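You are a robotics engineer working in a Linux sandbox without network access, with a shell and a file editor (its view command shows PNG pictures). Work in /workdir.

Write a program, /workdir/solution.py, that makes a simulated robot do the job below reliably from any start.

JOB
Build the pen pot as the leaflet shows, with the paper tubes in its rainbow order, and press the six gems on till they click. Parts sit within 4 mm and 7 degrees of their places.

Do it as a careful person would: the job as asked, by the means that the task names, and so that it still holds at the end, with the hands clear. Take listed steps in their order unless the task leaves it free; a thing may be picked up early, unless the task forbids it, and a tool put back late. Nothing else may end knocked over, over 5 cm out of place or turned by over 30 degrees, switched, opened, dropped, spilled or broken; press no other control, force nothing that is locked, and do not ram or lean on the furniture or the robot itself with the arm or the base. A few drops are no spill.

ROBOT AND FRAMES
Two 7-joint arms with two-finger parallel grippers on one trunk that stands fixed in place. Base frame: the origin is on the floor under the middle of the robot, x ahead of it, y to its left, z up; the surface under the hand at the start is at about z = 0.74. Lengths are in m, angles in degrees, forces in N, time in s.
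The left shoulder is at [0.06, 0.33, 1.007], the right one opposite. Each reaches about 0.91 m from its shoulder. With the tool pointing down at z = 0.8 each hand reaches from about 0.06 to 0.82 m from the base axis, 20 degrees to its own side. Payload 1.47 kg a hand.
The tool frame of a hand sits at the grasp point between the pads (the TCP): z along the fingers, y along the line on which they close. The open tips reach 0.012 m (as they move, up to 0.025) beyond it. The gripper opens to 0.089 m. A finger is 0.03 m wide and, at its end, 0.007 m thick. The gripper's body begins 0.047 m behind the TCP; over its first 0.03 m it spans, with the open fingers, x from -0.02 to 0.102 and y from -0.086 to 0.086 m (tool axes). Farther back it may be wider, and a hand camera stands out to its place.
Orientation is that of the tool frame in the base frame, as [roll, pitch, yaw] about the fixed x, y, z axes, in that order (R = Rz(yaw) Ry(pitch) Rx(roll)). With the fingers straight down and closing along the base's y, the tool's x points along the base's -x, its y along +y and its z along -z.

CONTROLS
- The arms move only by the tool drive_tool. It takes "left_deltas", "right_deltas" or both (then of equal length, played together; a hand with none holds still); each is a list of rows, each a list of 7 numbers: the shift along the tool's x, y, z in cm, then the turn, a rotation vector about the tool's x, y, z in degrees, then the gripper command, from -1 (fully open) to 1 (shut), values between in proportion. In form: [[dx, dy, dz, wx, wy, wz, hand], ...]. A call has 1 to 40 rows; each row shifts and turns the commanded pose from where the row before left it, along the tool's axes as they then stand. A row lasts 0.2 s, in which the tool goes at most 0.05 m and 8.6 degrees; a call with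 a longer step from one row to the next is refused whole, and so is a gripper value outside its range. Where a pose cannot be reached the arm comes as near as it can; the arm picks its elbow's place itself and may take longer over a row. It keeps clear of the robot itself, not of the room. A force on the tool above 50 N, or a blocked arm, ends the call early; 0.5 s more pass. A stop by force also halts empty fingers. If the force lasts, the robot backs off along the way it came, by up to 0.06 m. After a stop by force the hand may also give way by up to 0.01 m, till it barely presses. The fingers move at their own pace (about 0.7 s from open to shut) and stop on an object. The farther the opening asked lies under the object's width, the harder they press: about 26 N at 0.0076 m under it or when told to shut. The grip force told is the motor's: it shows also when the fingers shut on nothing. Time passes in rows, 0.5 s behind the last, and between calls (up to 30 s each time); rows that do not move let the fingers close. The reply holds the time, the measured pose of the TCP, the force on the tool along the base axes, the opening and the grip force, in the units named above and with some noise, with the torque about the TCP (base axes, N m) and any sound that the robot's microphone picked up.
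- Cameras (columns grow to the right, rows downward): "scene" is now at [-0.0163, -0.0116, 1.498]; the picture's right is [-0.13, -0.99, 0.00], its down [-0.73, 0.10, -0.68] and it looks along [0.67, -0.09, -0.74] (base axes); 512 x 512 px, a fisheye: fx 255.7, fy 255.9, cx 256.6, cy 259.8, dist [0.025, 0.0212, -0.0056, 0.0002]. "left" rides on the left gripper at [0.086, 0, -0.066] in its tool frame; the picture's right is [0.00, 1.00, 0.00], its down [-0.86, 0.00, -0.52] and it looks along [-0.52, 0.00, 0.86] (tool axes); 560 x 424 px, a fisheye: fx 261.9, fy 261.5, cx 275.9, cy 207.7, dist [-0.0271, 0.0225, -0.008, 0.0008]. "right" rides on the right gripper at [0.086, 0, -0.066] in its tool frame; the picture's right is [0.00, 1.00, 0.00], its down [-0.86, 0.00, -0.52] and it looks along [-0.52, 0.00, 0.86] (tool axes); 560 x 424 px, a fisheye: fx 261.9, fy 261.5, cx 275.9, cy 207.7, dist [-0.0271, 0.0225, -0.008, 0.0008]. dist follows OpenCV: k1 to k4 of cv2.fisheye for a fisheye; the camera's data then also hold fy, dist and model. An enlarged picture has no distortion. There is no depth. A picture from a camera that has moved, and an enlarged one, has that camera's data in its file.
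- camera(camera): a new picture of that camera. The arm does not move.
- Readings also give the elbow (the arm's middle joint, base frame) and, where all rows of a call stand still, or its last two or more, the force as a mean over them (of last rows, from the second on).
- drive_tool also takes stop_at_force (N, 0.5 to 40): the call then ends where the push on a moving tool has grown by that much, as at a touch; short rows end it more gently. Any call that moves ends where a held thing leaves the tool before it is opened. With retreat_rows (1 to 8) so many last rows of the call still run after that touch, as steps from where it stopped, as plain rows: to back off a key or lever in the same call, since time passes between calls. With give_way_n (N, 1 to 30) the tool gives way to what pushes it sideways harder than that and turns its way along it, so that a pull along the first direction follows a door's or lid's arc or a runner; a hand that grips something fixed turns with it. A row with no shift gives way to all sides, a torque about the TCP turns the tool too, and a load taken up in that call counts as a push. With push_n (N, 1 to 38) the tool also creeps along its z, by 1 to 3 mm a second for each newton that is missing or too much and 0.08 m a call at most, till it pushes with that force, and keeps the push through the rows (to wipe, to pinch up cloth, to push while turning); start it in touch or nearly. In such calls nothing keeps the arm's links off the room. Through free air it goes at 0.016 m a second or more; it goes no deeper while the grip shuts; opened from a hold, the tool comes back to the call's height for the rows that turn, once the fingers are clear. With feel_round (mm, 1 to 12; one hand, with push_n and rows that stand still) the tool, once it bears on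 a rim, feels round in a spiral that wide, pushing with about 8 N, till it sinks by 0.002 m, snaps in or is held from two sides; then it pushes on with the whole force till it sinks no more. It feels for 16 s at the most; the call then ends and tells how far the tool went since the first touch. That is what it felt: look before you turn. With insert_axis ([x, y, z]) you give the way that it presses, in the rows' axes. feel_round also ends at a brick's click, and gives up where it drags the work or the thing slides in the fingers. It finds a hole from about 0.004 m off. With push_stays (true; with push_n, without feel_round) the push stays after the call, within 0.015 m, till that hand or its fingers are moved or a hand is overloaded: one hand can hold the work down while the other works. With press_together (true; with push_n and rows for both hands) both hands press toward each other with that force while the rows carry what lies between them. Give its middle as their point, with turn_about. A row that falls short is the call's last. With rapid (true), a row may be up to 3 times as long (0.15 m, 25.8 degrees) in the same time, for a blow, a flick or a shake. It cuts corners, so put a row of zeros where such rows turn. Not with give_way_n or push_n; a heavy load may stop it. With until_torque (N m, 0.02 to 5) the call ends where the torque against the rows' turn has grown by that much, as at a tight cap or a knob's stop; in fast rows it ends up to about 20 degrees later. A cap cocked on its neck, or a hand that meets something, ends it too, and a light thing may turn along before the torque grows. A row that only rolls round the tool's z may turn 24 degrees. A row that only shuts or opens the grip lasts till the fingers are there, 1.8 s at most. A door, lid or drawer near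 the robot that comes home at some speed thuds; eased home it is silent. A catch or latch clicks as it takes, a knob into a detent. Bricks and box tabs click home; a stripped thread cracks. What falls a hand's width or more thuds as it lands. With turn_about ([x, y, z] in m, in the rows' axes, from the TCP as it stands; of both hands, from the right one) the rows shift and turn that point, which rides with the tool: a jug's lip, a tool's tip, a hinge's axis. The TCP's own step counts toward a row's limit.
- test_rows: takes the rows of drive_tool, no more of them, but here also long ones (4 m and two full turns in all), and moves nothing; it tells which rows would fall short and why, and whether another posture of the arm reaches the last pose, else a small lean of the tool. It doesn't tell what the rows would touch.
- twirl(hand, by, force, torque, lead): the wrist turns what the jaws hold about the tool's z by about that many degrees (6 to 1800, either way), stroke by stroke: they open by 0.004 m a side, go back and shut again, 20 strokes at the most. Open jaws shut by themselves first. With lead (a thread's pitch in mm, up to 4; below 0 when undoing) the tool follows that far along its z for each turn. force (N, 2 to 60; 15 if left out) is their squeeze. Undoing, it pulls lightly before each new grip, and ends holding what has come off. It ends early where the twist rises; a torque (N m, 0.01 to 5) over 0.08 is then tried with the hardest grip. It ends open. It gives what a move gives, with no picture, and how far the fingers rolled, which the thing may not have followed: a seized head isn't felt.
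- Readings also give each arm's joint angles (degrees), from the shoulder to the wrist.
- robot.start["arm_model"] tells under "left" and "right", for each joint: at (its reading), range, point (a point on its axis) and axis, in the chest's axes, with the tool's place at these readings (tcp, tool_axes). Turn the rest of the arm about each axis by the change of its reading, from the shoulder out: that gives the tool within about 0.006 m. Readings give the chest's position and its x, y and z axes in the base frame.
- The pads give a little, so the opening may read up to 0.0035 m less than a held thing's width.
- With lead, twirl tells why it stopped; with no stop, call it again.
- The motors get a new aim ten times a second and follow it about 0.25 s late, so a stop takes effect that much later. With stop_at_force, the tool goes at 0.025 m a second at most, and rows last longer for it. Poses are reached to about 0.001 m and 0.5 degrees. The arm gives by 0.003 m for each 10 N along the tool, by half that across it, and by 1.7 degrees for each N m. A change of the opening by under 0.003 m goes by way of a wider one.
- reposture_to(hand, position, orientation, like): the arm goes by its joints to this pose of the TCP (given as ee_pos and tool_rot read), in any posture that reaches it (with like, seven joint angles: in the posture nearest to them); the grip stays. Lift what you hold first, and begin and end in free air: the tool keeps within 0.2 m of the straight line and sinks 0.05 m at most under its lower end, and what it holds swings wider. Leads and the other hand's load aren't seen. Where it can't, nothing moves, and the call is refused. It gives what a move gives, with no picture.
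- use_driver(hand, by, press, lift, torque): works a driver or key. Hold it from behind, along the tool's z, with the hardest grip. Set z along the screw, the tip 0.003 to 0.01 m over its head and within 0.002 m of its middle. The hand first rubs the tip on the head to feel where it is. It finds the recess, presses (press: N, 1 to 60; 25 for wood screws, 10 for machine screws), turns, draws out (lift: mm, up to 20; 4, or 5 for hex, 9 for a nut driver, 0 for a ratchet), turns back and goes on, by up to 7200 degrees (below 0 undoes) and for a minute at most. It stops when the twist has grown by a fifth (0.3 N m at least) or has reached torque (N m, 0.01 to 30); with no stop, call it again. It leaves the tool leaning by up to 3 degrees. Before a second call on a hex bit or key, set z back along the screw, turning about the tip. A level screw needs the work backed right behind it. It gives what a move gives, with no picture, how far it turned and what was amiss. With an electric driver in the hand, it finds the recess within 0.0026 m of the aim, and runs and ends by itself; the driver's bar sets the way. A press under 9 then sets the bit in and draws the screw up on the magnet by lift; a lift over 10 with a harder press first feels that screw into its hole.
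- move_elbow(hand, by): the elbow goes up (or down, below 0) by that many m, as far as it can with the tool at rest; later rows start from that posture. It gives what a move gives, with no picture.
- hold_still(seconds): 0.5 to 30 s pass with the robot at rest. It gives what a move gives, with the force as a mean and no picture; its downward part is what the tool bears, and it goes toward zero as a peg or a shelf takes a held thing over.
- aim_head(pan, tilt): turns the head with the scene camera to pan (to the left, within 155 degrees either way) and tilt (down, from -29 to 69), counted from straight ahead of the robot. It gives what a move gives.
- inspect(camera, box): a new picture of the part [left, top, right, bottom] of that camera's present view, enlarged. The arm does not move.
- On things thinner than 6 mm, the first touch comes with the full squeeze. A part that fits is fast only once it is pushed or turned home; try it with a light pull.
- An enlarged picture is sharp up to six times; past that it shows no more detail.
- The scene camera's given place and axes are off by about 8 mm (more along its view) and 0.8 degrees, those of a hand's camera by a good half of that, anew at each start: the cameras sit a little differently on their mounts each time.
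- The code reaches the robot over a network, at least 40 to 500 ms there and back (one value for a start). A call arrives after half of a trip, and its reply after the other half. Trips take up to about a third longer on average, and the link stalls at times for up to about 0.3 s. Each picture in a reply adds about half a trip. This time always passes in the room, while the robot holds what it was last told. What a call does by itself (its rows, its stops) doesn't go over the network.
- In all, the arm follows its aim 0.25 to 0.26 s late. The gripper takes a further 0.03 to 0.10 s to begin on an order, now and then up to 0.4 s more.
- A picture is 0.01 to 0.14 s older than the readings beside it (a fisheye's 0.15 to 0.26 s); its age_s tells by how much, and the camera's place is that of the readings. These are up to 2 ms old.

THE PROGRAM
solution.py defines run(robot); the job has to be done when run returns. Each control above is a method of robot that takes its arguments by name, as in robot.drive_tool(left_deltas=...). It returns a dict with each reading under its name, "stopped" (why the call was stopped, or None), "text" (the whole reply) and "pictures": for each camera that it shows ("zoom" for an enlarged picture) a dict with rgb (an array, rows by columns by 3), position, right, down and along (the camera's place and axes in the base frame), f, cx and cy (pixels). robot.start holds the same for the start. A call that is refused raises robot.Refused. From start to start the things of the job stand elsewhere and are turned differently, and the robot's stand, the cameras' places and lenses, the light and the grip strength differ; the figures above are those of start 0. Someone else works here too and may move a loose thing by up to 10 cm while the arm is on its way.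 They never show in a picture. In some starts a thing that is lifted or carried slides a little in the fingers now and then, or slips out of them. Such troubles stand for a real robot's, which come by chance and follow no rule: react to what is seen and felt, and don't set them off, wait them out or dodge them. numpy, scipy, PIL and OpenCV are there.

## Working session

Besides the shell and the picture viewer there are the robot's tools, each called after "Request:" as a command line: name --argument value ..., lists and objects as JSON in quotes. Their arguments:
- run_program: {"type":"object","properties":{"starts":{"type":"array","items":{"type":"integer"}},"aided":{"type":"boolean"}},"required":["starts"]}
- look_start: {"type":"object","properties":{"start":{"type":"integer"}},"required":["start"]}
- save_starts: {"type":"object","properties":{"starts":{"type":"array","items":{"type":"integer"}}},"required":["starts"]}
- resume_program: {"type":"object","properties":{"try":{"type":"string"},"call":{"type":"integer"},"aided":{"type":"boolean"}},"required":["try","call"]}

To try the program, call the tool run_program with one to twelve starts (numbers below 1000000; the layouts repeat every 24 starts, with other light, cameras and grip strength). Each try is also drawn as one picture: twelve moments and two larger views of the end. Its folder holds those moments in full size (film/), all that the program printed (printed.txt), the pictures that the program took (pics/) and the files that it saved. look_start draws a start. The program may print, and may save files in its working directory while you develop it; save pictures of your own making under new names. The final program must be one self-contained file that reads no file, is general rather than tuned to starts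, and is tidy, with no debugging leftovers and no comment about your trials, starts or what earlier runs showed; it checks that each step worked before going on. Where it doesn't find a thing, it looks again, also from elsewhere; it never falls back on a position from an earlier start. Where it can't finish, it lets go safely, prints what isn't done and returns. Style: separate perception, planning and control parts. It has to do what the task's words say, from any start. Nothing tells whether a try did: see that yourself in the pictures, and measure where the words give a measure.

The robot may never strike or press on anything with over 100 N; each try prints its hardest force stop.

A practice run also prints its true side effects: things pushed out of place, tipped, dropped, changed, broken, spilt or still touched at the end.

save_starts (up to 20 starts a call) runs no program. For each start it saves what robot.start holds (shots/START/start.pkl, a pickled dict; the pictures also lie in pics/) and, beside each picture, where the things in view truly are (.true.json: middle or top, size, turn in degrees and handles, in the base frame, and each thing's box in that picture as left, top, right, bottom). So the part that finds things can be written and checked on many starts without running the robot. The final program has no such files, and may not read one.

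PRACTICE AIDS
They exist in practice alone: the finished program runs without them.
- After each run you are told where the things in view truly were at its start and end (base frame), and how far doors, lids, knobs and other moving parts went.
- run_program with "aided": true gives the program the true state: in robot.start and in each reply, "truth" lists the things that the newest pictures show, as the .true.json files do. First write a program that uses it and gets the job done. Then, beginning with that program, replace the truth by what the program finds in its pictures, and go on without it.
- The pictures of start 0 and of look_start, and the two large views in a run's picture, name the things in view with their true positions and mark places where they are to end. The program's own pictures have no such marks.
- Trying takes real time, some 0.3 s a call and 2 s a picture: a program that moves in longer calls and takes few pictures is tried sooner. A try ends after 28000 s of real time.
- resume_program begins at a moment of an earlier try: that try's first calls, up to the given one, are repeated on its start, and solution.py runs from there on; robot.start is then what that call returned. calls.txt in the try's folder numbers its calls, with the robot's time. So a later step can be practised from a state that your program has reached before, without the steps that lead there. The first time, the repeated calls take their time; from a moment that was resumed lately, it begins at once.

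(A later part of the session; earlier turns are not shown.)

```bash
cd /workdir && cat src/a_kit.py src/d_control.py
```

```text
"""Build the pen pot: twelve paper tubes in rainbow order, the liner, the collar and six gems.

The head camera finds the parts, the hand cameras measure them. Every part is looked at before it is
gripped, again in the hand, and once more in its place. Lengths are in m and angles in degrees.

Sections: geometry, the kit, perception, planning, control, the job.
"""
import math
from collections import Counter
from contextlib import suppress
from copy import copy
from dataclasses import dataclass, replace
from functools import cached_property, lru_cache
from itertools import combinations, cycle, product

import cv2
import numpy as np
from scipy.signal import correlate
from scipy.spatial.transform import Rotation

# ======================================================================================================
# Geometry
# ======================================================================================================

AHEAD, LEFT, UP = np.eye(3)


def unit(v):
    return v / (np.linalg.norm(v, axis=-1, keepdims=True) + 1e-12)


def dot(a, b):
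    return np.sum(a * b, axis=-1, keepdims=True)


def wrap(angle, period=360):
    return (angle + period / 2) % period - period / 2


def turn(axis, angle):
    return cv2.Rodrigues(np.radians(angle) * np.asarray(axis, float))[0]


def turn_between(R, S):
    """The rotation vector that takes orientation R to S, in R's own axes."""
    return Rotation.from_matrix(R.T @ S).as_rotvec(degrees=True)


def heading(v):
    return np.degrees(np.arctan2(v[..., 1], v[..., 0]))


def toward(angle):
    a = np.radians(angle)
    return np.stack([np.cos(a), np.sin(a), np.zeros_like(a)], -1)


def apart(a, b):
    """Distance as seen from above."""
    return np.linalg.norm((a - b)[..., :2], axis=-1)


def ring(radius, height=0.0, count=48):
    return radius * toward(np.arange(count) * 360 / count) + height * UP


def angle_between(a, b):
    return math.degrees(math.acos(np.clip(unit(a) @ unit(b), -1, 1)))


def tipped_to(axis):
    """The least rotation that takes the vertical to this axis."""
    return turn(toward(heading(axis) + 90), angle_between(axis, UP))


class Pose:
    """A place and an orientation; called with points, it maps them out of its own frame."""

    def __init__(self, p=(0, 0, 0), R=np.eye(3)):
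        self.p, self.R = np.array(p, float), np.array(R, float)

    def __call__(self, points):
        return np.asarray(points, float) @ self.R.T + self.p

    def __matmul__(self, other):
        return Pose(self(other.p), self.R @ other.R)

    def inverse(self):
        return Pose(-self.p @ self.R, self.R.T)

    def shifted(self, by):
        return Pose(self.p + by, self.R)

    def nudged(self, step, axes=np.eye(3), pivot=None):
        """Shifted by step[:3] along the axes and turned by step[3:] about them."""
        pivot = self.p if pivot is None else pivot
        spin = turn(axes @ step[3:], 1)
        return Pose(pivot + spin @ (self.p - pivot) + axes @ step[:3], spin @ self.R)

    @property
    def axis(self):
        return self.R[:, 2]

    @property
    def tilt(self):
        return angle_between(self.axis, UP)


# ======================================================================================================
# The kit
# ======================================================================================================

@dataclass(frozen=True)
class Kind:
    """A round part. Its frame has the origin in the middle of its foot and z along its axis."""
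    name: str
    radius: float
    height: float
    bore: float
    socket: float  # the radius of the hole in its foot
    profile: tuple  # (radius, height) of the circles that bound its outside, from the foot up

    @cached_property
    def hull(self):
        return np.vstack([ring(r, h, 24) for r, h in self.profile])

    @cached_property
    def shell(self):
        """Points all over its wall and top."""
        wall = [(self.radius, h) for h in np.linspace(0, self.height, 2 + int(self.height / 0.012))]
        top = [(r, self.height) for r in np.arange(self.bore, self.radius - 0.004, 0.008)]
        return np.vstack([ring(r, h, 6 + int(r / 0.0015)) for r, h in wall + top])


TUBE = Kind("tube", 0.007, 0.095, 0.00415, 0.00415, ((0.007, 0), (0.007, 0.095)))
LINER = Kind("liner", 0.0215, 0.094, 0.018, 0.0, ((0.0175, 0), (0.0215, 0.006), (0.0215, 0.094)))
COLLAR = Kind("collar", 0.04375, 0.019, 0.0184, 0.0184, ((0.04375, 0), (0.04375, 0.019)))
GEM = Kind("gem", 0.007, 0.0125, 0.0, 0.0025, ((0.007, 0), (0.007, 0.0056), (0.007, 0.0089), (0.004, 0.0125)))
STORE_PEG = Kind("peg", 0.0035, 0.020, 0.0, 0.0, ((0.0035, 0), (0.0035, 0.020)))
GEM_CUP, GEM_STONE = (np.vstack([ring(*circle, 24) for circle in GEM.profile[part]]) for part in np.s_[:2, 1:])
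GEM_SOCKET = np.array([ring(GEM.socket, depth, 12) for depth in (0, 0.004)])

RAINBOW = ("red", "orange", "yellow", "green", "blue", "purple")
FIRST_PEG = -90  # the leaflet starts with red on the right and goes anticlockwise; a stud lines up with it
STEPS = [(TUBE, colour) for colour in RAINBOW * 2] + [(LINER, "brown"), (COLLAR, "black")] + [(GEM, "pink")] * 6
COLLAR_STEP = STEPS.index((COLLAR, "black"))

# Heights are above the mat; dowels hold the base in its place on it.
MAT_THICKNESS, MAT_BOUNDS = 0.008, np.array([(-0.19, -0.40), (0.13, 0.40)])
WALL = -0.62  # the table stands against a wall, this far to the side of the base
BASE_RADIUS, BASE_HEIGHT = 0.050, 0.012
BEAD_CIRCLE, BEAD_HEIGHT, BEAD_COUNT = 0.046, 0.0134, 72
PEG_CIRCLE, PEG_HEIGHT = 0.0296, 0.036
RING_HEIGHT = BASE_HEIGHT + TUBE.height
COLLAR_SEAT = RING_HEIGHT - 0.011
STUD_CIRCLE, STUD_HEIGHT = 0.0315, 0.0045
STUDS = ring(STUD_CIRCLE, COLLAR.height, 6)
STUD_GLINTS = STUDS + 0.003 * UP
COLLAR_TRIM = np.vstack([STUDS + STUD_HEIGHT * UP, *(ring(0.0447, z, 70) for z in np.linspace(0, COLLAR.height, 5))])
BASE_DISC = np.vstack([ring(BASE_RADIUS + 0.003, z) for z in (0, BASE_HEIGHT)])
UNDER_COLLAR = np.vstack([ring(0.0447, z) for z in np.linspace(0, COLLAR_SEAT + COLLAR.height, 12)])
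BASE_SHELL = np.vstack([ring(BASE_RADIUS, BASE_HEIGHT),
                        *(peg + ring(0.0035, PEG_HEIGHT, 6) for peg in ring(PEG_CIRCLE, 0, 12)),
                        *(dowel + ring(0.005, 0.009, 8) for dowel in ring(0.056, 0, 8)[1::2])])
MAT_RIM = np.vstack([np.linspace((x, y, 0), (u, v, 0), 150)
                     for (x, y), (u, v) in combinations(product(*MAT_BOUNDS.T), 2) if x == u or y == v])


@dataclass(eq=False)
class Part:
    kind: Kind
    colour: str
    pose: Pose
    score: float = 0.0  # how well the picture bears it out, 0 to 1

    @property
    def middle(self):
        return self.pose((0, 0, self.kind.height / 2))

    @property
    def top(self):
        return self.pose((0, 0, self.kind.height))

    @property
    def hull(self):
        return self.pose(self.kind.hull)

    @property
    def lowest(self):
        return self.hull[:, 2].min()

    @property
    def stands(self):
        return self.pose.tilt < 20

    def surroundings(self, margin):
        hull = self.kind.hull
        return self.pose(hull + margin * (unit(hull * (1, 1, 0)) + UP * (2 * hull[:, 2:] / self.kind.height - 1)))

    def at(self, pose):
        return replace(self, pose=pose)

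    def end_for_end(self):
        return self.at(self.pose @ Pose(self.kind.height * UP, turn(LEFT, 180)))

    def __str__(self):
        return f"{self.colour} tube" if self.kind is TUBE else self.kind.name


def part_about(kind, colour, middle, axis, score=0.0):
    return Part(kind, colour, Pose(middle - axis * kind.height / 2, tipped_to(axis)), score)


def rest_height(kind, axis):
    """How high the middle of such a part lies over a flat floor, with its axis pointing this way."""
    return -part_about(kind, "", np.zeros(3), axis).lowest


@dataclass
class Leaflet:
    """The leaning board behind the work. Its frame lies on the lower edge of its face, x into it and y along it."""
    foot: Pose
    half_width: float
    SLOPE, HEIGHT, OVER_TABLE = math.tan(math.radians(29)), 0.28, 0.006

    def clearance(self, points):
        x, y, z = np.moveaxis(self.foot.inverse()(points), -1, 0)
        before = (z * self.SLOPE - x) / math.hypot(1, self.SLOPE)
        return np.max([before, -x, np.abs(y) - self.half_width, z - self.HEIGHT], axis=0)

    @property
    def corners(self):
        return self.foot([(z * self.SLOPE, y * self.half_width, z) for y in (-1, 1) for z in (0.003, self.HEIGHT)])


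class Trouble(Exception):
    """A step did not work."""


# ======================================================================================================
# Control
# ======================================================================================================

CAMERA_MOUNT = Pose((0.0863, 0, -0.0664), np.array([[0, 1, 0], [-0.8563, 0, -0.5165], [-0.5165, 0, 0.8563]]).T)
PARKING = {"left": Pose((0.22, 0.39, 1.1), attitude(-15, 20)), "right": Pose((0.22, -0.39, 1.1), attitude(15, 20))}
PARKED_JOINTS = [-25, -75, -7, 147, 7, 93, -42]  # the arms' joints count as mirror images
TABLE_HEIGHT = 0.74


class Rig:
    """The robot's controls, with the newest readings."""

    def __init__(self, robot):
        self.robot, self.readings, self.snaps = robot, dict(robot.start), 0

    def call(self, control, **arguments):
        try:
            reply = getattr(self.robot, control)(**arguments)
        except self.robot.Refused as refusal:
            raise Trouble(f"{control} was refused: {refusal}") from refusal
        self.readings.update(reply)
        self.snaps += any(line.startswith("heard") and "snap" in line for line in reply["text"].splitlines())
        return reply

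    def enlarge(self, name, lens, camera, points):
        """An enlarged picture that takes in the points, as far as the camera sees them."""
        size = np.array(lens["rgb"].shape[1::-1])
        pixels = fisheye_pixels(lens, camera, points).clip(0, size)
        half = np.clip(np.ptp(pixels, axis=0).max() / 2, size[0] / 12, size[1] / 2)
        middle = np.clip((pixels.min(axis=0) + pixels.max(axis=0)) / 2, half, size - half)
        box = [int(edge) for edge in (*(middle - half), *(middle + half))]
        return self.call("inspect", camera=name, box=box)["pictures"]["zoom"]


def camera_of(picture):
    return Pose(picture["position"], np.column_stack([picture["right"], picture["down"], picture["along"]]))


def view_of(picture, camera, tool=None):
    return View(picture["rgb"].astype(np.float32), camera, picture["f"], (picture["cx"], picture["cy"]), tool)


class Head:
    def __init__(self, rig):
        self.rig = rig

    def look(self, pan=0, tilt=52):
        """The table before the robot in one sharp picture of standard brightness."""
        self.rig.call("aim_head", pan=pan, tilt=tilt)
        plain = self.rig.call("camera", camera="scene")["pictures"]["scene"]
        strips = Pose(R=turn(UP, pan))([[(x, y + side, TABLE_HEIGHT) for x in (0.28, 0.95) for side in (-0.22, 0.22)]
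                                        for y in (-0.4, 0, 0.4)])
        pictures = [self.rig.enlarge("scene", plain, camera_of(plain), strip) for strip in strips]
        tiles = [view_of(picture, camera_of(picture)) for picture in pictures]
        view = stitch(tiles, np.vstack([*strips, *(strips + 0.06 * UP)]), 1000)
        return view.tinted(150 / np.median(view.rgb[..., 1][view.rgb[..., 1] > 0]))


class Arm:
    """An arm with its hand and camera. The load is the part that it holds, posed in the tool's frame."""

    def __init__(self, rig, side):
        self.rig, self.side = rig, side
        self.lens, self.mount, self.gains = rig.robot.start["pictures"][side], CAMERA_MOUNT, 1.0
        self.aim, self.asked, self.load, self.parked = self.pose, WIDE_OPEN, None, False

    @property
    def pose(self):
        R = Rotation.from_euler("xyz", self.rig.readings[self.side + "_tool_rot"], degrees=True).as_matrix()
        return Pose(self.rig.readings[self.side + "_ee_pos"], R)

    @property
    def opening(self):
        return round(self.rig.readings[self.side + "_opening"], 3)

    @property
    def held(self):
        return self.load.at(self.pose @ self.load.pose)

    @property
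    def fingers(self):
        """The pieces of the hand that show in its own camera."""
        return list(self.pose(hand_corners(self.opening)[:7]))

    def look(self, points):
        picture = self.rig.enlarge(self.side, self.lens, self.pose @ self.mount, points)
        return view_of(picture, self.pose @ self.mount, self.pose).tinted(self.gains)

    def rows_to(self, target, pace):
        spin = turn_between(self.aim.R, target.R)
        count = math.ceil(max(np.linalg.norm(target.p - self.aim.p) / pace, np.linalg.norm(spin) / 8.4, 1))
        shifts = [(target.p - self.aim.p) / count @ self.aim.R @ turn(spin, i / count) for i in range(count)]
        self.aim = target
        return [np.r_[100 * shift, spin / count, 1 - 2 * self.asked / WIDE_OPEN].tolist() for shift in shifts]

    @property
    def astray(self):
        return (np.linalg.norm(self.pose.p - self.aim.p) > 0.006
                or np.linalg.norm(turn_between(self.aim.R, self.pose.R)) > 3)

    def drive(self, poses, pace, **options):
        """Send the rows that lead through the poses. Returns why they were stopped, or None."""
        rows = [row for pose in poses for row in self.rows_to(pose, pace)]
        self.parked = False
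        for first in range(0, len(rows), 40):
            reply = self.rig.call("drive_tool", **{self.side + "_deltas": rows[first:first + 40]}, **options)
            if reply["stopped"]:
                self.aim = self.pose
                return reply["stopped"]
        return None

    def follow(self, poses, pace=0.045, rest=2, **options):
        """Drive through the poses, at most pace a row, and rest. Returns whether a touch stopped the hand."""
        poses, guarded = [*poses] + [poses[-1]] * rest, "stop_at_force" in options
        stopped = self.drive(poses, pace, **options)
        if self.load and self.asked == 0 and self.opening < HOLDS[self.load.kind].width / 2:
            stopped = "the held thing left the tool"
        if stopped and "left the tool" in stopped:
            lost, self.load = self.load, None
            if lost:
                raise Trouble(f"the {lost} slipped out of the fingers")
            stopped = self.drive(poses, pace, **options)
        if guarded and stopped:
            return True
        if self.astray:
            stopped = self.drive([self.aim] * 4, pace)
        if self.astray and np.linalg.norm(self.pose.p - self.aim.p) < 0.015:
            self.aim = self.pose
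            stopped = self.drive(poses[-1:] * 3, pace)
        if stopped or self.astray:
            self.aim = self.pose
            raise Trouble(f"the {self.side} arm did not get through: {stopped or 'it fell short'}")
        # The arm's own aim cannot be read: the one kept here leans toward where the arm is found to be.
        self.aim = Pose((self.aim.p + self.pose.p) / 2, self.aim.R @ turn(turn_between(self.aim.R, self.pose.R), 0.5))
        return False

    @property
    def elbow_out(self):
        """Whether the elbow has swung out to the side of the line from the shoulder to the wrist."""
        shoulder, elbow = SHOULDERS[self.side], np.array(self.rig.readings[self.side + "_elbow"])
        sideways = toward(heading(wrist_of(self.side, self.pose) - shoulder) + math.copysign(90, shoulder[1]))
        return not self.parked and (elbow - shoulder) @ sideways > 0.05

    def raise_elbow(self):
        if self.elbow_out:
            with suppress(Trouble):
                self.rig.call("move_elbow", hand=self.side, by=0.15)

    def travel(self, bench, target, opening=None):
        """Go up, across and down; the fingers take the new opening on the way."""
        widest = max(self.opening, opening or 0)
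        rising, sinking = (way_up(bench, pose, widest, self.load) for pose in (self.aim, target))
        way = crossing(bench, self.side, rising[-1], sinking[-1], widest, self.load)
        if sinking[-1].p[2] > target.p[2] + 0.002:
            way += sinking[::-1] + [target]
        if rising[-1].p[2] > self.aim.p[2] + 0.002:
            if self.elbow_out or opening not in (None, self.asked):
                self.follow(rising + rising[-1:], rest=0)
            else:
                way = rising + rising[-1:] + way
        self.raise_elbow()
        self.asked = opening or self.asked
        self.follow(way)

    def reach(self, target, pace, **options):
        """Move straight there, and again while the readings put the hand off. Returns whether a touch stopped it."""
        for _ in range(3):
            if self.follow([target], pace, **options):
                return True
            if np.linalg.norm(self.pose.p - target.p) < 0.0012:
                break
        return False

    def bring(self, goal, pace=0.03, **options):
        """Move straight until the load has this pose."""
        return self.follow([goal @ self.load.pose.inverse()], pace, **options)

    def ease_to(self, goal):
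        """The same with care, where nothing should be in the way."""
        if self.bring(goal, 0.005, stop_at_force=6):
            raise Trouble(f"something is in the way of the {self.load}")

    def line_up(self, goal, pace=0.03, within=0.0005):
        """Bring the load there, and again while the readings put its foot off to the side."""
        for _ in range(4):
            self.bring(goal, pace)
            if apart(self.held.pose.p, goal.p) < within:
                break

    def grip(self, opening):
        self.asked = opening
        self.drive([self.aim] * 2, 1)

    def rise(self, by):
        self.follow([self.aim.shifted(by * UP)])

    def park(self, bench=None):
        """Take the hand out of the way of the other and of the head's view."""
        if self.parked:
            return
        if bench:
            self.follow(way_up(bench, self.aim, self.opening, self.load), rest=0)
            with suppress(Trouble):
                self.follow([drawn_in(bench, self.side, self.aim.shifted(0.06 * UP), self.opening)], rest=0)
        self.raise_elbow()
        target = PARKING[self.side]
        try:
            self.rig.call("reposture_to", hand=self.side, position=target.p.tolist(), like=PARKED_JOINTS,
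                          orientation=Rotation.from_matrix(target.R).as_euler("xyz", degrees=True).tolist())
        except Trouble:  # the next try starts from nearer by
            self.follow([self.aim.shifted((target.p - self.aim.p) / 2)])
            raise
        self.aim, self.parked = self.pose, True
```

```bash
cd /workdir && cat src/c_planning.py
```

```text
# ======================================================================================================
# Planning
# ======================================================================================================

# ----------------------------------------- What is known so far ---------------------------------------

class Bench:
    """The work: where the base and the leaflet stand, what is built and what still lies about."""

    def __init__(self, base, leaflet):
        self.base, self.leaflet = base, leaflet
        self.built = {}  # by step
        self.loose, self.pegs = [], []
        self.blanks = []  # guesses that a close look did not bear out
        self.hemmed_in = []  # parts that no hand could get at
        self.tight = False  # only such parts are left: grips are sought more finely, and with no margin
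        self.tried = []  # moves that were begun since a part was last built in

    @property
    def margin(self):
        return 0.0 if self.tight else 0.001

    @property
    def mat(self):
        return self.base.p[2]

    @property
    def steps_left(self):
        return [step for step in range(len(STEPS)) if step not in self.built]

    @property
    def steps_due(self):
        """The steps that may be done now. The tubes may go on in any order, and so may the gems."""
        return [step for step in self.steps_left if STEPS[step][0] is STEPS[self.steps_left[0]][0]]

    @property
    def ceiling(self):
        """Hands and loads travel above this height."""
        return 0.02 + max([self.mat + RING_HEIGHT] + [part.top[2] for part in self.built.values()])

    @property
    def pot(self):
        """Points round what is built, with a margin."""
        parts = [part.surroundings(0.005) for part in self.built.values()]
        return np.vstack([self.base(BASE_DISC), self.base(BASE_SHELL), *parts])

    def floor(self, points, margin=0.0):
        """The height of the table, the mat or the base under each point."""
        local = self.base.inverse()(points)[..., :2]
        on_mat = np.all((local > MAT_BOUNDS[0] - margin) & (local < MAT_BOUNDS[1] + margin), axis=-1)
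        return self.mat - MAT_THICKNESS * ~on_mat + BASE_HEIGHT * (apart(points, self.base.p) < BASE_RADIUS + margin)

    @property
    def roof(self):
        """The height at which the next part comes to rest if it falls on the pot."""
        tops = [part.top[2] for part in self.built.values() if part.kind is not STEPS[self.steps_left[0]][0]]
        return max(tops, default=self.mat + BASE_HEIGHT)

    def ground(self, points):
        """The height at which that part comes to rest at each point."""
        return np.where(apart(points, self.base.p) < COLLAR.radius, self.roof, self.floor(points))

    def off_wall(self, points):
        return points[..., 1] - self.base.p[1] - WALL

    def bears(self, part):
        """Whether the part can lie so without reaching into the floor."""
        return (part.hull[:, 2] - self.floor(part.hull, -0.004)).min() > -0.004

    def crowds_pot(self, part):
        return apart(part.hull, self.base.p).min() < BASE_RADIUS + 0.015

    def seated(self, step):
        """The part of this step where it belongs."""
        kind, colour = STEPS[step]
        if kind is TUBE:
            seat = self.base @ Pose(PEG_CIRCLE * toward(FIRST_PEG + 30 * step) + BASE_HEIGHT * UP)
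        elif kind is LINER:
            seat = self.base @ Pose(BASE_HEIGHT * UP)
        elif kind is COLLAR:
            seat = self.base @ Pose(COLLAR_SEAT * UP, turn(UP, FIRST_PEG))
        else:
            seat = Pose(self.built[COLLAR_STEP].pose(STUDS[step - COLLAR_STEP - 1]))
        return Part(kind, colour, seat)

    def before_gems(self):
        """The bench as it will be with the pot built up to the collar and the tubes' store empty."""
        bench = Bench(self.base, self.leaflet)
        bench.built = {step: self.seated(step) for step in range(COLLAR_STEP + 1)}
        bench.loose = self.known(GEM, "pink")
        bench.pegs = self.pegs + [Part(STORE_PEG, "", part.pose) for part in self.loose if part.kind is TUBE]
        return bench

    def obstacles(self, without=None):
        """Points on the mat's rim and on everything that stands on the mat or the table."""
        parts = [part for part in (*self.built.values(), *self.loose, *self.pegs) if part is not without]
        trim = [part.pose(COLLAR_TRIM) for part in parts if part.kind is COLLAR]
        return np.vstack([self.base(BASE_SHELL), self.base(MAT_RIM), *trim] + [p.pose(p.kind.shell) for p in parts])

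    def free_spots(self, part, radius):
        """Places on the mat before the base with more than this much room round them, the roomiest first."""
        spots = self.base([(x, y, 0) for x in (-0.12, -0.08) for y in np.arange(-0.3, 0.31, 0.05)])
        room = apart(spots[:, None], self.obstacles(part)).min(axis=1)
        worth = np.minimum(room, 0.07) - 0.05 * apart(spots, self.base.p) - 0.02 * apart(spots, part.middle)
        return spots[best_of(np.where(room > radius + 0.005, worth + 1, 0), spots, 0, 0.08, 4)]

    def known(self, kind, colour):
        return [part for part in self.loose if (part.kind, part.colour) == (kind, colour)]

    def revise(self, old, new=None):
        self.loose = [part for part in self.loose if part is not old] + [new] * (new is not None)

    def notice(self, view, screens=()):
        """Bring the list of loose parts up to date with a picture. Screens are things that block the view."""
        if view.tool:
            self.leaflet = measure_leaflet(view, self.leaflet)
        view, loose = view.without([self.pot, self.leaflet.corners, *screens]), []
        for (kind, colour), count in Counter(STEPS[step] for step in self.steps_left).items():
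            unseen = [part for part in self.known(kind, colour) if not view.has_in_sight(part, self.loose)]
            settled = unseen + [part for part in self.blanks if (part.kind, part.colour) == (kind, colour)]
            found = find_parts(view, kind, colour, self.mat)
            if COLLAR_STEP in self.built:
                found += [gem for gem in find_shaded_gems(view, self.mat) if not explained(view, gem, found, 0.005)]
            found = [on_floor(view.camera, part, self.floor(part.middle)) for part in found]
            found = [part for part in found if self.within_bounds(part) and not explained(view, part, settled, 0.01)]
            loose += sorted(unseen + found, key=lambda part: -part.score)[:count]
        self.loose = loose

    def notice_on_pot(self, view, like):
        """Add a missing part of this kind and colour, if the picture shows one on the pot or against it."""
        kind, colour = like.kind, like.colour
        if len(self.known(kind, colour)) < sum(STEPS[step] == (kind, colour) for step in self.steps_left):
            found = find_parts(self.singling_out(view, like), kind, colour, self.roof)
            reach = COLLAR.radius if kind is GEM else BASE_RADIUS + kind.height / 2 + kind.radius
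            self.loose += [part for part in found if part.score > 0.1 and apart(part.middle, self.base.p) < reach][:1]

    def singling_out(self, view, part):
        """The view without the pixels of other parts, which may hide this one or be taken for it."""
        loose = [other for other in self.loose if other.colour != part.colour or other.score > 0.7]
        others = [other for other in (*self.built.values(), *loose) if other is not part]
        screens = [other.hull for other in others if other.kind is COLLAR and other.lowest > part.middle[2]]
        screens += [self.base(BASE_DISC)] * (part.kind is COLLAR)
        return view.without(screens, [other for other in others if other.kind is not COLLAR])

    def within_bounds(self, part):
        x, y, _ = self.base.inverse()(part.middle)
        return -0.25 < x < 0.3 and abs(y) < 0.6 and self.leaflet.clearance(part.middle) > -0.01


# ------------------------------------------- Hands and arms -------------------------------------------

SHOULDERS = {"left": np.array([0.06, 0.33, 1.007]), "right": np.array([0.06, -0.33, 1.007])}
INWARD = {"left": -1, "right": 1}
UPPER_ARM, FOREARM, WRIST_OFFSET, HAND_LENGTH = 0.298, 0.351, 0.076, 0.247
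LONGEST_STRETCH, REACH = 0.635, 0.91  # from the shoulder to the wrist, and to the TCP
FINGER = 0.015  # half its width
ARM_ROOM = 0.16  # kept between the wrist and the wall; the elbow needs it too
WIDE_OPEN = 0.089


def attitude(bearing, lean):
    """Fingers down, with the camera's side toward the bearing and the tips leaning that way."""
    return turn(UP, bearing) @ turn(LEFT, -lean) * (1, -1, -1)


def twist_of(side, tool):
    """How far the hand's bearing is from the direction in which the arm reaches out. It can turn farther inward."""
    middle = 30 * INWARD[side]
    return middle + wrap(heading(tool.R[:, 1]) + 90 - heading(tool.p - SHOULDERS[side]) - middle)


def tip_reach(opening):
    """How far the fingertips stand out beyond the TCP."""
    return float(np.interp(opening, [0.025, 0.043, 0.06, 0.075, WIDE_OPEN], [0.0252, 0.0238, 0.0212, 0.0175, 0.0125]))


@lru_cache
def hand_boxes(opening):
    """The hand as boxes in the tool frame, each by its limits in x, y and z: fingertips first, wrist last."""
    tip, gap = tip_reach(opening), opening / 2
    finger = [(0.007, -0.013, 0), (0.016, -0.040, -0.013), (0.030, -0.055, -0.040)]
    boxes = [[(-FINGER, FINGER), sorted((side * gap, side * (gap + thick))), (tip + back, tip + front)]
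             for thick, back, front in finger for side in (-1, 1)]
    knuckles = max(gap + 0.046, 0.057)
    return np.array(boxes + [
        [(-0.027, 0.027), (-knuckles, knuckles), (-0.080, tip - 0.052)],
        [(-0.060, 0.043), (-0.056, 0.056), (-0.140, -0.073)],
        [(0.060, 0.111), (-0.019, 0.019), (-0.100, -0.049)],
        [(-0.048, 0.048), (-0.053, 0.053), (-0.290, -0.140)]])


@lru_cache
def hand_corners(opening):
    return np.array([list(product(*box)) for box in hand_boxes(opening)])


def wrist_of(side, tool):
    joint = tool.p - HAND_LENGTH * tool.axis
    outward = joint - SHOULDERS[side]
    return joint - WRIST_OFFSET * unit(outward - (outward @ tool.axis) * tool.axis)


def stretch_of(side, tool):
    return np.linalg.norm(wrist_of(side, tool) - SHOULDERS[side])


def excess(value, limit, scale):
    return (max(value - limit, 0) / scale) ** 2


def bend_of(side, tool):
    """The angle between forearm and hand. Where it passes through zero, the wrist turns over."""
    reach = wrist_of(side, tool) - SHOULDERS[side]
    stretch = np.linalg.norm(reach)
    at_wrist = math.acos(min((FOREARM ** 2 + stretch ** 2 - UPPER_ARM ** 2) / (2 * FOREARM * stretch), 1))
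    return angle_between(reach, tool.axis) - math.degrees(at_wrist) - 13


def strain(side, tool):
    """How awkward this pose is for the arm; it climbs steeply toward the limits and is infinite beyond them."""
    wrist = wrist_of(side, tool)
    reach = wrist - SHOULDERS[side]
    stretch, twist = np.linalg.norm(reach), INWARD[side] * twist_of(side, tool)
    overtwist = max(-twist - 120, twist + 70 * max(tool.R[2, 0], 0) - 180)
    if not 0.24 < stretch < LONGEST_STRETCH + 0.008 or overtwist > 12 or wrist[0] < 0.2:
        return math.inf
    bend, across = bend_of(side, tool), INWARD[side] * heading(reach)
    if bend < 5:
        return math.inf
    return (excess(stretch, 0.58, 0.04) + excess(stretch, LONGEST_STRETCH - 0.005, 0.002)
            + excess(-stretch, -0.34, 0.06) + excess(-bend, -30, 7) + excess(across, 46, 4)
            + (twist / 100) ** 2 + excess(overtwist, 0, 3) + excess(180 - tool.tilt, 50, 12))


def gap_between(boxes, points):
    squares = sum(np.maximum(np.maximum(low[:, None] - values, values - high[:, None]), 0) ** 2
                  for values, (low, high) in zip(points.T, boxes.transpose(1, 2, 0)))
    return math.sqrt(squares.min(initial=1))


def clearance(bench, side, tool, opening, points):
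    """The gap between the hand and the nearest of the points, the leaflet and the floor."""
    corners = tool(hand_corners(opening))
    over_floor = corners[..., 2] - bench.floor(corners, 2 * bench.margin)
    if over_floor.min() < 0.001:
        return 0.0
    near, wrist = points[:, 2] > corners[..., 2].min() - 0.0015, wrist_of(side, tool)
    return min(gap_between(hand_boxes(opening), tool.inverse()(points[near])), over_floor[6:].min(),
               bench.leaflet.clearance(corners).min() - bench.margin, wrist[2] - bench.mat - 0.07,
               np.linalg.norm(points[near] - wrist, axis=1).min(initial=1) - 0.07,
               bench.off_wall(corners).min() - 0.01, bench.off_wall(wrist) - ARM_ROOM + 0.01)


def lowest_of(tool, opening):
    return tool(hand_corners(opening))[..., 2].min()


def cruising(bench, tool, opening, load=None):
    """The pose raised, where need be, until the hand and its load are above everything on the table."""
    lowest = lowest_of(tool, opening)
    if load:
        lowest = min(lowest, load.at(tool @ load.pose).lowest)
    return tool.shifted(max(bench.ceiling - lowest, 0) * UP)


def way_up(bench, tool, opening, load=None):
    """Poses that lead from this one to cruising height; from under the collar's rim they first lead outward."""
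    way, lowest = [tool], lowest_of(tool, opening) - bench.mat
    while (COLLAR_STEP in bench.built and lowest < COLLAR_SEAT and len(way) < 8
           and gap_between(hand_boxes(opening), way[-1].inverse()(bench.base(UNDER_COLLAR))) < 0.007):
        low = lowest_of(way[-1], opening) < bench.mat + 0.03
        way.append(way[-1].shifted(0.016 * UP if low else 0.012 * toward(heading(tool.p - bench.base.p))))
    return way[1:] + [cruising(bench, way[-1], opening, load)]


def taken_by_top(part):
    return part.stands or part.kind is COLLAR


def hovering(tool, opening, part):
    """The pose drawn back, upward or along the part, until the fingertips are a little short of it."""
    way = part.pose.axis if taken_by_top(part) else UP
    return tool.shifted(((part.hull @ way).max() + 0.022 - (tool(hand_corners(opening)[:2]) @ way).min()) * way)


def drawn_in(bench, side, tool, opening):
    """The pose brought off the wall, and back toward the shoulder until it is within reach and clear of the leaflet."""
    lacking = ARM_ROOM - bench.off_wall(wrist_of(side, tool)), 0.02 - bench.off_wall(tool(hand_corners(opening))).min()
    tool = tool.shifted(max(*lacking, 0) * LEFT)
    back = 0.005 * toward(heading(SHOULDERS[side] - tool.p))
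    for _ in range(60):
        if (stretch_of(side, tool) < LONGEST_STRETCH
                and bench.leaflet.clearance(tool(hand_corners(opening))).min() > 0.008):
            break
        tool = tool.shifted(back)
    return tool


def eased(side, tool):
    """The pose with the hand brought toward the vertical until the wrist is in no danger of turning over."""
    while bend_of(side, tool) < 20 and tool.tilt < 175:
        tool = Pose(tool.p, turn(unit(np.cross(UP, tool.axis)), 3) @ tool.R)
< truncated lines 304-324 >
... for values in corners.T],
                  turn(UP, np.interp(s, (0, 1), bearings)) @ first @ turn(leaning, s))
             for s in np.arange(1, count) / count]
    return [drawn_in(bench, side, cruising(bench, eased(side, pose), opening, load), opening) for pose in poses] + [end]


def viewpoint(bench, side, mount, target, twist=0, lean=25, drop=0.0):
    """A pose of the open hand from which its camera sees the target; as far below the ceiling as is safe."""
    points = bench.obstacles()
    for slant, depth in product(range(lean, -16, -5), np.linspace(drop, 0, 1 + round(drop / 0.02))):
        R = attitude(heading(target - SHOULDERS[side]) + twist, slant)
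        tool = cruising(bench, Pose(target, R), WIDE_OPEN).shifted(-depth * UP)
        camera = tool @ mount
        aimed_at = camera.p + camera.axis * (target[2] - camera.p[2]) / camera.axis[2]
        tool = drawn_in(bench, side, tool.shifted(target - aimed_at), WIDE_OPEN)
        if bend_of(side, tool) > 22 and (not depth or clearance(bench, side, tool, WIDE_OPEN, points) > 0.025):
            break
    return tool


def vantage_points(bench, side, mount, part):
    """Up to three poses, well apart, from which the hand's camera has a clear view of the part."""
    points, chosen = bench.obstacles(part) - part.middle, []
    for twist, lean in ((-70, 0), (70, 0), (0, 25), (0, -10), (-100, 25), (100, 25), (-70, 45), (70, 45)):
        tool = viewpoint(bench, side, mount, part.middle, twist, lean, 0.08)
        ray = unit((tool @ mount).p - part.middle)
        in_the_way = np.linalg.norm(points - np.maximum(dot(points, ray), 0.04) * ray, axis=1).min() < 0.015
        if not in_the_way and strain(side, tool) < 20 and all(angle_between(ray, other) > 20 for _, other in chosen):
            chosen.append((tool, ray))
    return sorted([tool for tool, _ in chosen[:3]], key=lambda tool: twist_of(side, tool))


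def nearer_side(point):
    return "left" if point[1] > 0 else "right"


# ----------------------------------------------- Grips ------------------------------------------------

@dataclass(frozen=True)
class Hold:
    """How a kind of part is held."""
    level: float  # the height on the standing part from which the pads bear downward
    depth: float  # how far the fingers reach below that level
    width: float  # the opening when it is held
    wide: float  # the opening to take it
    loose: float  # the opening to let go of it
    askew: float  # how far its axis may point along the line on which the fingers close, as a cosine
    aside: float = 0.0  # from the TCP to the part's axis, along that line


HOLDS = {
    TUBE: Hold(TUBE.height, 0.012, 0.014, 0.034, 0.022, 0.83),
    LINER: Hold(LINER.height, 0.013, 0.0425, 0.064, 0.056, 0.5),
    COLLAR: Hold(COLLAR.height, 0.0135, 0.0335, 0.046, 0.046, 0, 0.0264),  # by its wall, one finger in the bore
    GEM: Hold(0.009, 0.007, 0.014, 0.028, 0.020, 2),
}
SLIDE = 0.0165  # tubes and the liner slide the last bit by themselves: the fingers do not fit into the ring
FINE_STEPS = np.linspace(-0.012, 0.012, 19)  # across the pads
AWKWARD = 14  # a move that costs more is better made in two
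RESTING_TILTS = {  # the stages by which a fallen part is righted, the last first; a gem falls the rest of each
    TUBE: ((0, 180), (90,)), LINER: ((0,), (90,)), COLLAR: ((0,),), GEM: ((0, 15, 30), (75, 90, 100), (130,)),
}


@dataclass
class Move:
    side: str
    pick: Pose
    opening: float
    goals: list
    cost: float

    def resembles(self, side, pick):
        return side == self.side and apart(pick.p, self.pick.p) < 0.03 and np.trace(pick.R.T @ self.pick.R) > 2.8


def pad_point(lean, depth, centred, opening):
    """The point between the pads that lies this far above their lowest corner, well inside their edges."""
    sin, cos = abs(math.sin(math.radians(lean))), math.cos(math.radians(lean))
    slope = max(sin / cos, 1e-6)
    along = (min(2 * FINGER * cos, depth / slope) - depth * slope) / 2
    if not centred:
        along = min(0.3 * depth / slope, FINGER * cos, along + 0.0015)
    x = along * cos + depth * sin - FINGER
    return np.array([x if lean >= 0 else -x, 0, tip_reach(opening) - depth * cos + along * sin])


def squared_up(part):
    """The part in a frame that suits the planner: quite upright, or with a level y axis where it lies."""
    if part.kind is COLLAR:
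        return part
    if not part.stands:
        return part.at(Pose(part.pose.p, turn(UP, heading(part.pose.axis)) @ turn(LEFT, part.pose.tilt)))
    held = np.array([0, 0, HOLDS[part.kind].level])
    R = tipped_to(part.pose.axis) if part.pose.tilt > 4 else np.eye(3)
    return part.at(Pose(part.pose(held) - R @ held, R))


def standing_picks(part, finely):
    """Poses in which a hand may take the part by its top, each with a measure of how little it is liked.

    The collar's bore has twelve sides. A finger that does not square up with them may wedge in it.
    """
    kind, hold = part.kind, HOLDS[part.kind]
    frame, held = part.pose.R if kind is COLLAR else tipped_to(part.pose.axis), part.pose((0, 0, hold.level))
    for bearing, lean, aside in product(range(-180, 180, 15), range(-24, 49, 6), {hold.aside, -hold.aside}):
        depth = min(hold.depth, 0.007 + abs(lean) / 3000) if kind is COLLAR else hold.depth
        R = frame @ attitude(bearing, lean)
        pad = pad_point(lean, depth, kind is COLLAR, hold.width) + aside * LEFT
        yield Pose(held - R @ pad, R), ((lean - 8) / 20) ** 2 + 4 * (kind is COLLAR and bearing % 30 != 0)
        if kind is not COLLAR and (finely or lean % 12 == 0):  # off the pads' middle, for a part close to something
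            for x, share in product(FINE_STEPS if finely else (-0.011, -0.006, 0.006, 0.011), (1, 0.6)):
                yield Pose(held - R @ (x, 0, tip_reach(hold.width) - share * depth), R), 6 / share + (lean / 20) ** 2


def fallen_picks(part, finely):
    """The same for a part that lies. It is best taken squarely across its axis, with much of it between the pads.

    Taken askew, it swings round as the fingers close. A gem may also be taken by its ends.
    """
    kind, hold = part.kind, HOLDS[part.kind]
    tip, spine = tip_reach(hold.width), part.pose(np.linspace((0, 0, 0), (0, 0, hold.level), 60))
    shell, palm = part.pose(kind.shell), hand_boxes(hold.width)[6:]
    if kind is GEM:
        places, enough = list(product([0.005], FINE_STEPS[::1 if finely else 3], (0.003, 0.005, 0.008))), 0.008
    else:
        places, enough = list(product(np.linspace(0.007, 0.088, 5), (-0.011, 0, 0.011), (0.004, 0.01))), 0.01
    for R in (attitude(*angles) for angles in product(range(0, 360, 10), range(-30, 55, 6))):
        askew = abs(R[:, 1] @ part.pose.axis)
        dislike = R[2, 0] ** 2 + min((askew / 0.14) ** 2, 8 + (1 - askew ** 2) / 0.02 if kind is GEM else math.inf)
        for level, x, inset in places if askew < hold.askew else ():
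            pick = Pose(part.pose((0, 0, level)) - R @ (x, 0, tip - inset), R)
            across, _, along = pick.inverse()(spine).T
            covered = hold.level * np.mean(ramp(np.minimum(FINGER - np.abs(across), tip - along), 0.002, 0.003))
            if covered > enough / 3 and gap_between(palm, pick.inverse()(shell)) > 0.003:
                yield pick, dislike + excess(-covered, -enough, enough / 4)


def alike(before, after):
    """Whether a grip that was planned for the one will do for the other."""
    turned = wrap(heading(before.pose.R[:, 0]) - heading(after.pose.R[:, 0]), 30) if after.kind is COLLAR else 0
    return (apart(before.middle, after.middle) < 0.005 and abs(turned) < 4
            and angle_between(before.pose.axis, after.pose.axis) < 5)


def following(pick, before, after):
    """The pick pose for a part that proves to stand a little differently."""
    held = (0, 0, HOLDS[after.kind].level)
    hinge = np.cross(before.pose.axis, after.pose.axis)
    swing = turn(unit(hinge), angle_between(before.pose.axis, after.pose.axis))
    return Pose(after.pose(held) + swing @ (pick.p - before.pose(held)), swing @ pick.R)


def pinched(kind, grip):
    """The point on the axis of a held part, in the part's frame, that lies between the pads."""
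    return np.clip((0.02 * UP - grip.p) @ grip.axis, 0, kind.height) * UP


def gripped(tool, part):
    """The part's pose in the tool's frame once the fingers have drawn it into their middle and squared it."""
    grip = tool.inverse() @ squared_up(part).pose
    lengthwise = LEFT if part.kind is GEM and abs(grip.axis[1]) > 0.76 else 1 - LEFT
    point, axis = pinched(part.kind, grip), unit(grip.axis * lengthwise)
    side = unit(np.cross(axis, grip.R[:, 0]) if part.kind is COLLAR else (grip.R[:, 1] + 1e-9) * (1 - lengthwise))
    R = np.column_stack([np.cross(side, axis), side, axis])
    held = grip(point)
    held[1] = math.copysign(HOLDS[part.kind].aside, held[1])
    return Pose(held - R @ point, R)


def release_poses(bench, step):
    """Where the part of this step is let go, at all turns at which it looks the same."""
    part = bench.seated(step)
    pose = part.pose.shifted(SLIDE * (part.kind in (TUBE, LINER)) * UP)
    return [pose @ Pose(R=turn(UP, angle)) for angle in range(0, 360, 60 if part.kind is COLLAR else 15)]


def resting_poses(bench, part):
    """Sets of poses on free spots of the mat, the best first: upright, or lying so that the next grip can right it."""
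    kind, judge = part.kind, Judge(bench, part.kind, part)

    def handy(pose):
        R = attitude(heading(pose.axis) + 180, 45)
        pick = Pose(part.at(pose).middle + 0.003 * UP - R @ pad_point(45, 0.005, True, HOLDS[kind].width), R)
        return min(judge.cost(side, pick, HOLDS[kind].wide, pick.inverse() @ pose) for side in SHOULDERS) < 5

    for tilts in ((0,),) if part.stands else RESTING_TILTS[kind]:
        poses = []
        spots = bench.free_spots(part, kind.height / 2 if tilts[0] else kind.radius + 0.01)
        for spot, tilt, angle in product(spots, tilts, range(0, 360, 15)):
            R = turn(UP, angle) @ turn(LEFT, tilt)
            pose = Pose(spot + rest_height(kind, R[:, 2]) * UP - R[:, 2] * kind.height / 2, R)
            if not tilts[0] or handy(pose):
                poses.append(pose)
        yield poses


class Judge:
    """Rates poses of a hand that takes a part or puts it down."""

    def __init__(self, bench, kind, without):
        self.bench, self.kind, self.points, self.costs = bench, kind, bench.obstacles(without), {}

    def cost(self, side, tool, opening, grip):
        key = side, opening, *np.round(tool.p, 4), *np.round(tool.R[:, :2].ravel(), 3)
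        if key not in self.costs:
            cost = strain(side, tool)
            if cost < math.inf:
                cost = max(cost, strain(side, cruising(self.bench, tool, opening, Part(self.kind, "", grip))))
            if cost < math.inf:
                gap, least = clearance(self.bench, side, tool, opening, self.points), self.bench.margin
                for pose in way_up(self.bench, tool, opening)[:-1] if gap > least else ():
                    gap = min(gap, clearance(self.bench, side, pose, opening, self.points))
                cost += excess(-gap, -0.012, 0.004) + excess(-gap, -0.003, 0.0005) if gap > least else math.inf
            self.costs[key] = cost
        return self.costs[key]

    def best_goal(self, side, tool, grip, goals, limit=math.inf):
        """The cost and the goal, or None, to which a hand that is at tool can best bring its load.

        Where the fingertips would meet the mat before the load does, the load has to fall the rest.
        """
        opening, ungrip, best = HOLDS[self.kind].loose, grip.inverse(), None
        for goal in goals:
            place = goal @ ungrip
            drop = max(self.bench.mat + 0.0015 - place(hand_corners(opening)[0])[:, 2].min(), 0)
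            cost = (drop / 0.002) ** 2 + (1 - place.R[:, 1] @ tool.R[:, 1]) / 2
            if cost < limit and place.axis[2] < 0.1:
                cost += self.cost(side, place.shifted(drop * UP), opening, grip)
                if cost < limit:
                    limit, best = cost, goal
        return limit, best


class Planner:
    """Finds moves for one part, from the present poses of the hands. Grips that were tried in vain come last."""

    def __init__(self, bench, part, hands):
        self.bench, self.part, self.judge, self.picks = bench, part, Judge(bench, part.kind, part), []
        picks, least = (standing_picks if taken_by_top(part) else fallen_picks)(squared_up(part), bench.tight), math.inf
        for (pick, dislike), (side, tool) in product(sorted(picks, key=lambda pick: pick[1]), hands.items()):
            if dislike > least + (5 if part.stands else AWKWARD):
                break
            cost, opening = self.best_opening(side, pick)
            if cost < math.inf:
                way = apart(pick.p, tool.p) / 0.5 + np.linalg.norm(turn_between(tool.R, pick.R)) / 100
                tried = sum(move.resembles(side, pick) for move in bench.tried)
                self.picks.append(Move(side, pick, opening, [], cost + dislike + way + 3 * tried))
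                least = min(least, self.picks[-1].cost)
        self.picks.sort(key=lambda move: move.cost)

    def best_opening(self, side, pick):
        """The cost of a pick and the opening to come down with. A long part that lies askew needs a wider one."""
        hold, grip = HOLDS[self.part.kind], pick.inverse() @ self.part.pose
        if self.judge.cost(side, pick, hold.width, grip) == math.inf:
            return math.inf, None
        more = 0.036 * math.tan(math.asin(abs(grip.axis[1]))) * (self.part.kind in (TUBE, LINER)) - 0.003
        openings = [min(round(opening + max(more, 0), 3), WIDE_OPEN) for opening in (hold.wide, hold.loose)]
        return min((self.judge.cost(side, pick, opening, grip) + tight, opening)
                   for opening, tight in zip(openings, (0, 5)))

    def move_to(self, goals, limit=AWKWARD):
        """The easiest way to take the part to one of the goals with one grip; None if all cost more than the limit."""
        best = None
        for move in self.picks:
            if move.cost > limit - 0.3:
                break
            grip = gripped(move.pick, self.part)
            cost, goal = self.judge.best_goal(move.side, move.pick, grip, goals, limit - move.cost)
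            if goal:
                best = replace(move, goals=goals, cost=move.cost + cost)
                limit = best.cost
        return best

    def next_move(self, goals):
        """A move to one of the goals or, where one grip won't do, to a pose on the way there; None without room."""
        move = self.part.stands and self.move_to(goals)
        if move or not self.picks:
            return move or None
        stages = list(resting_poses(self.bench, self.part))
        ways = (self.move_to(poses, self.picks[0].cost + more) for more in (10, 40) for poses in stages)
        return next(filter(None, ways), None)
```

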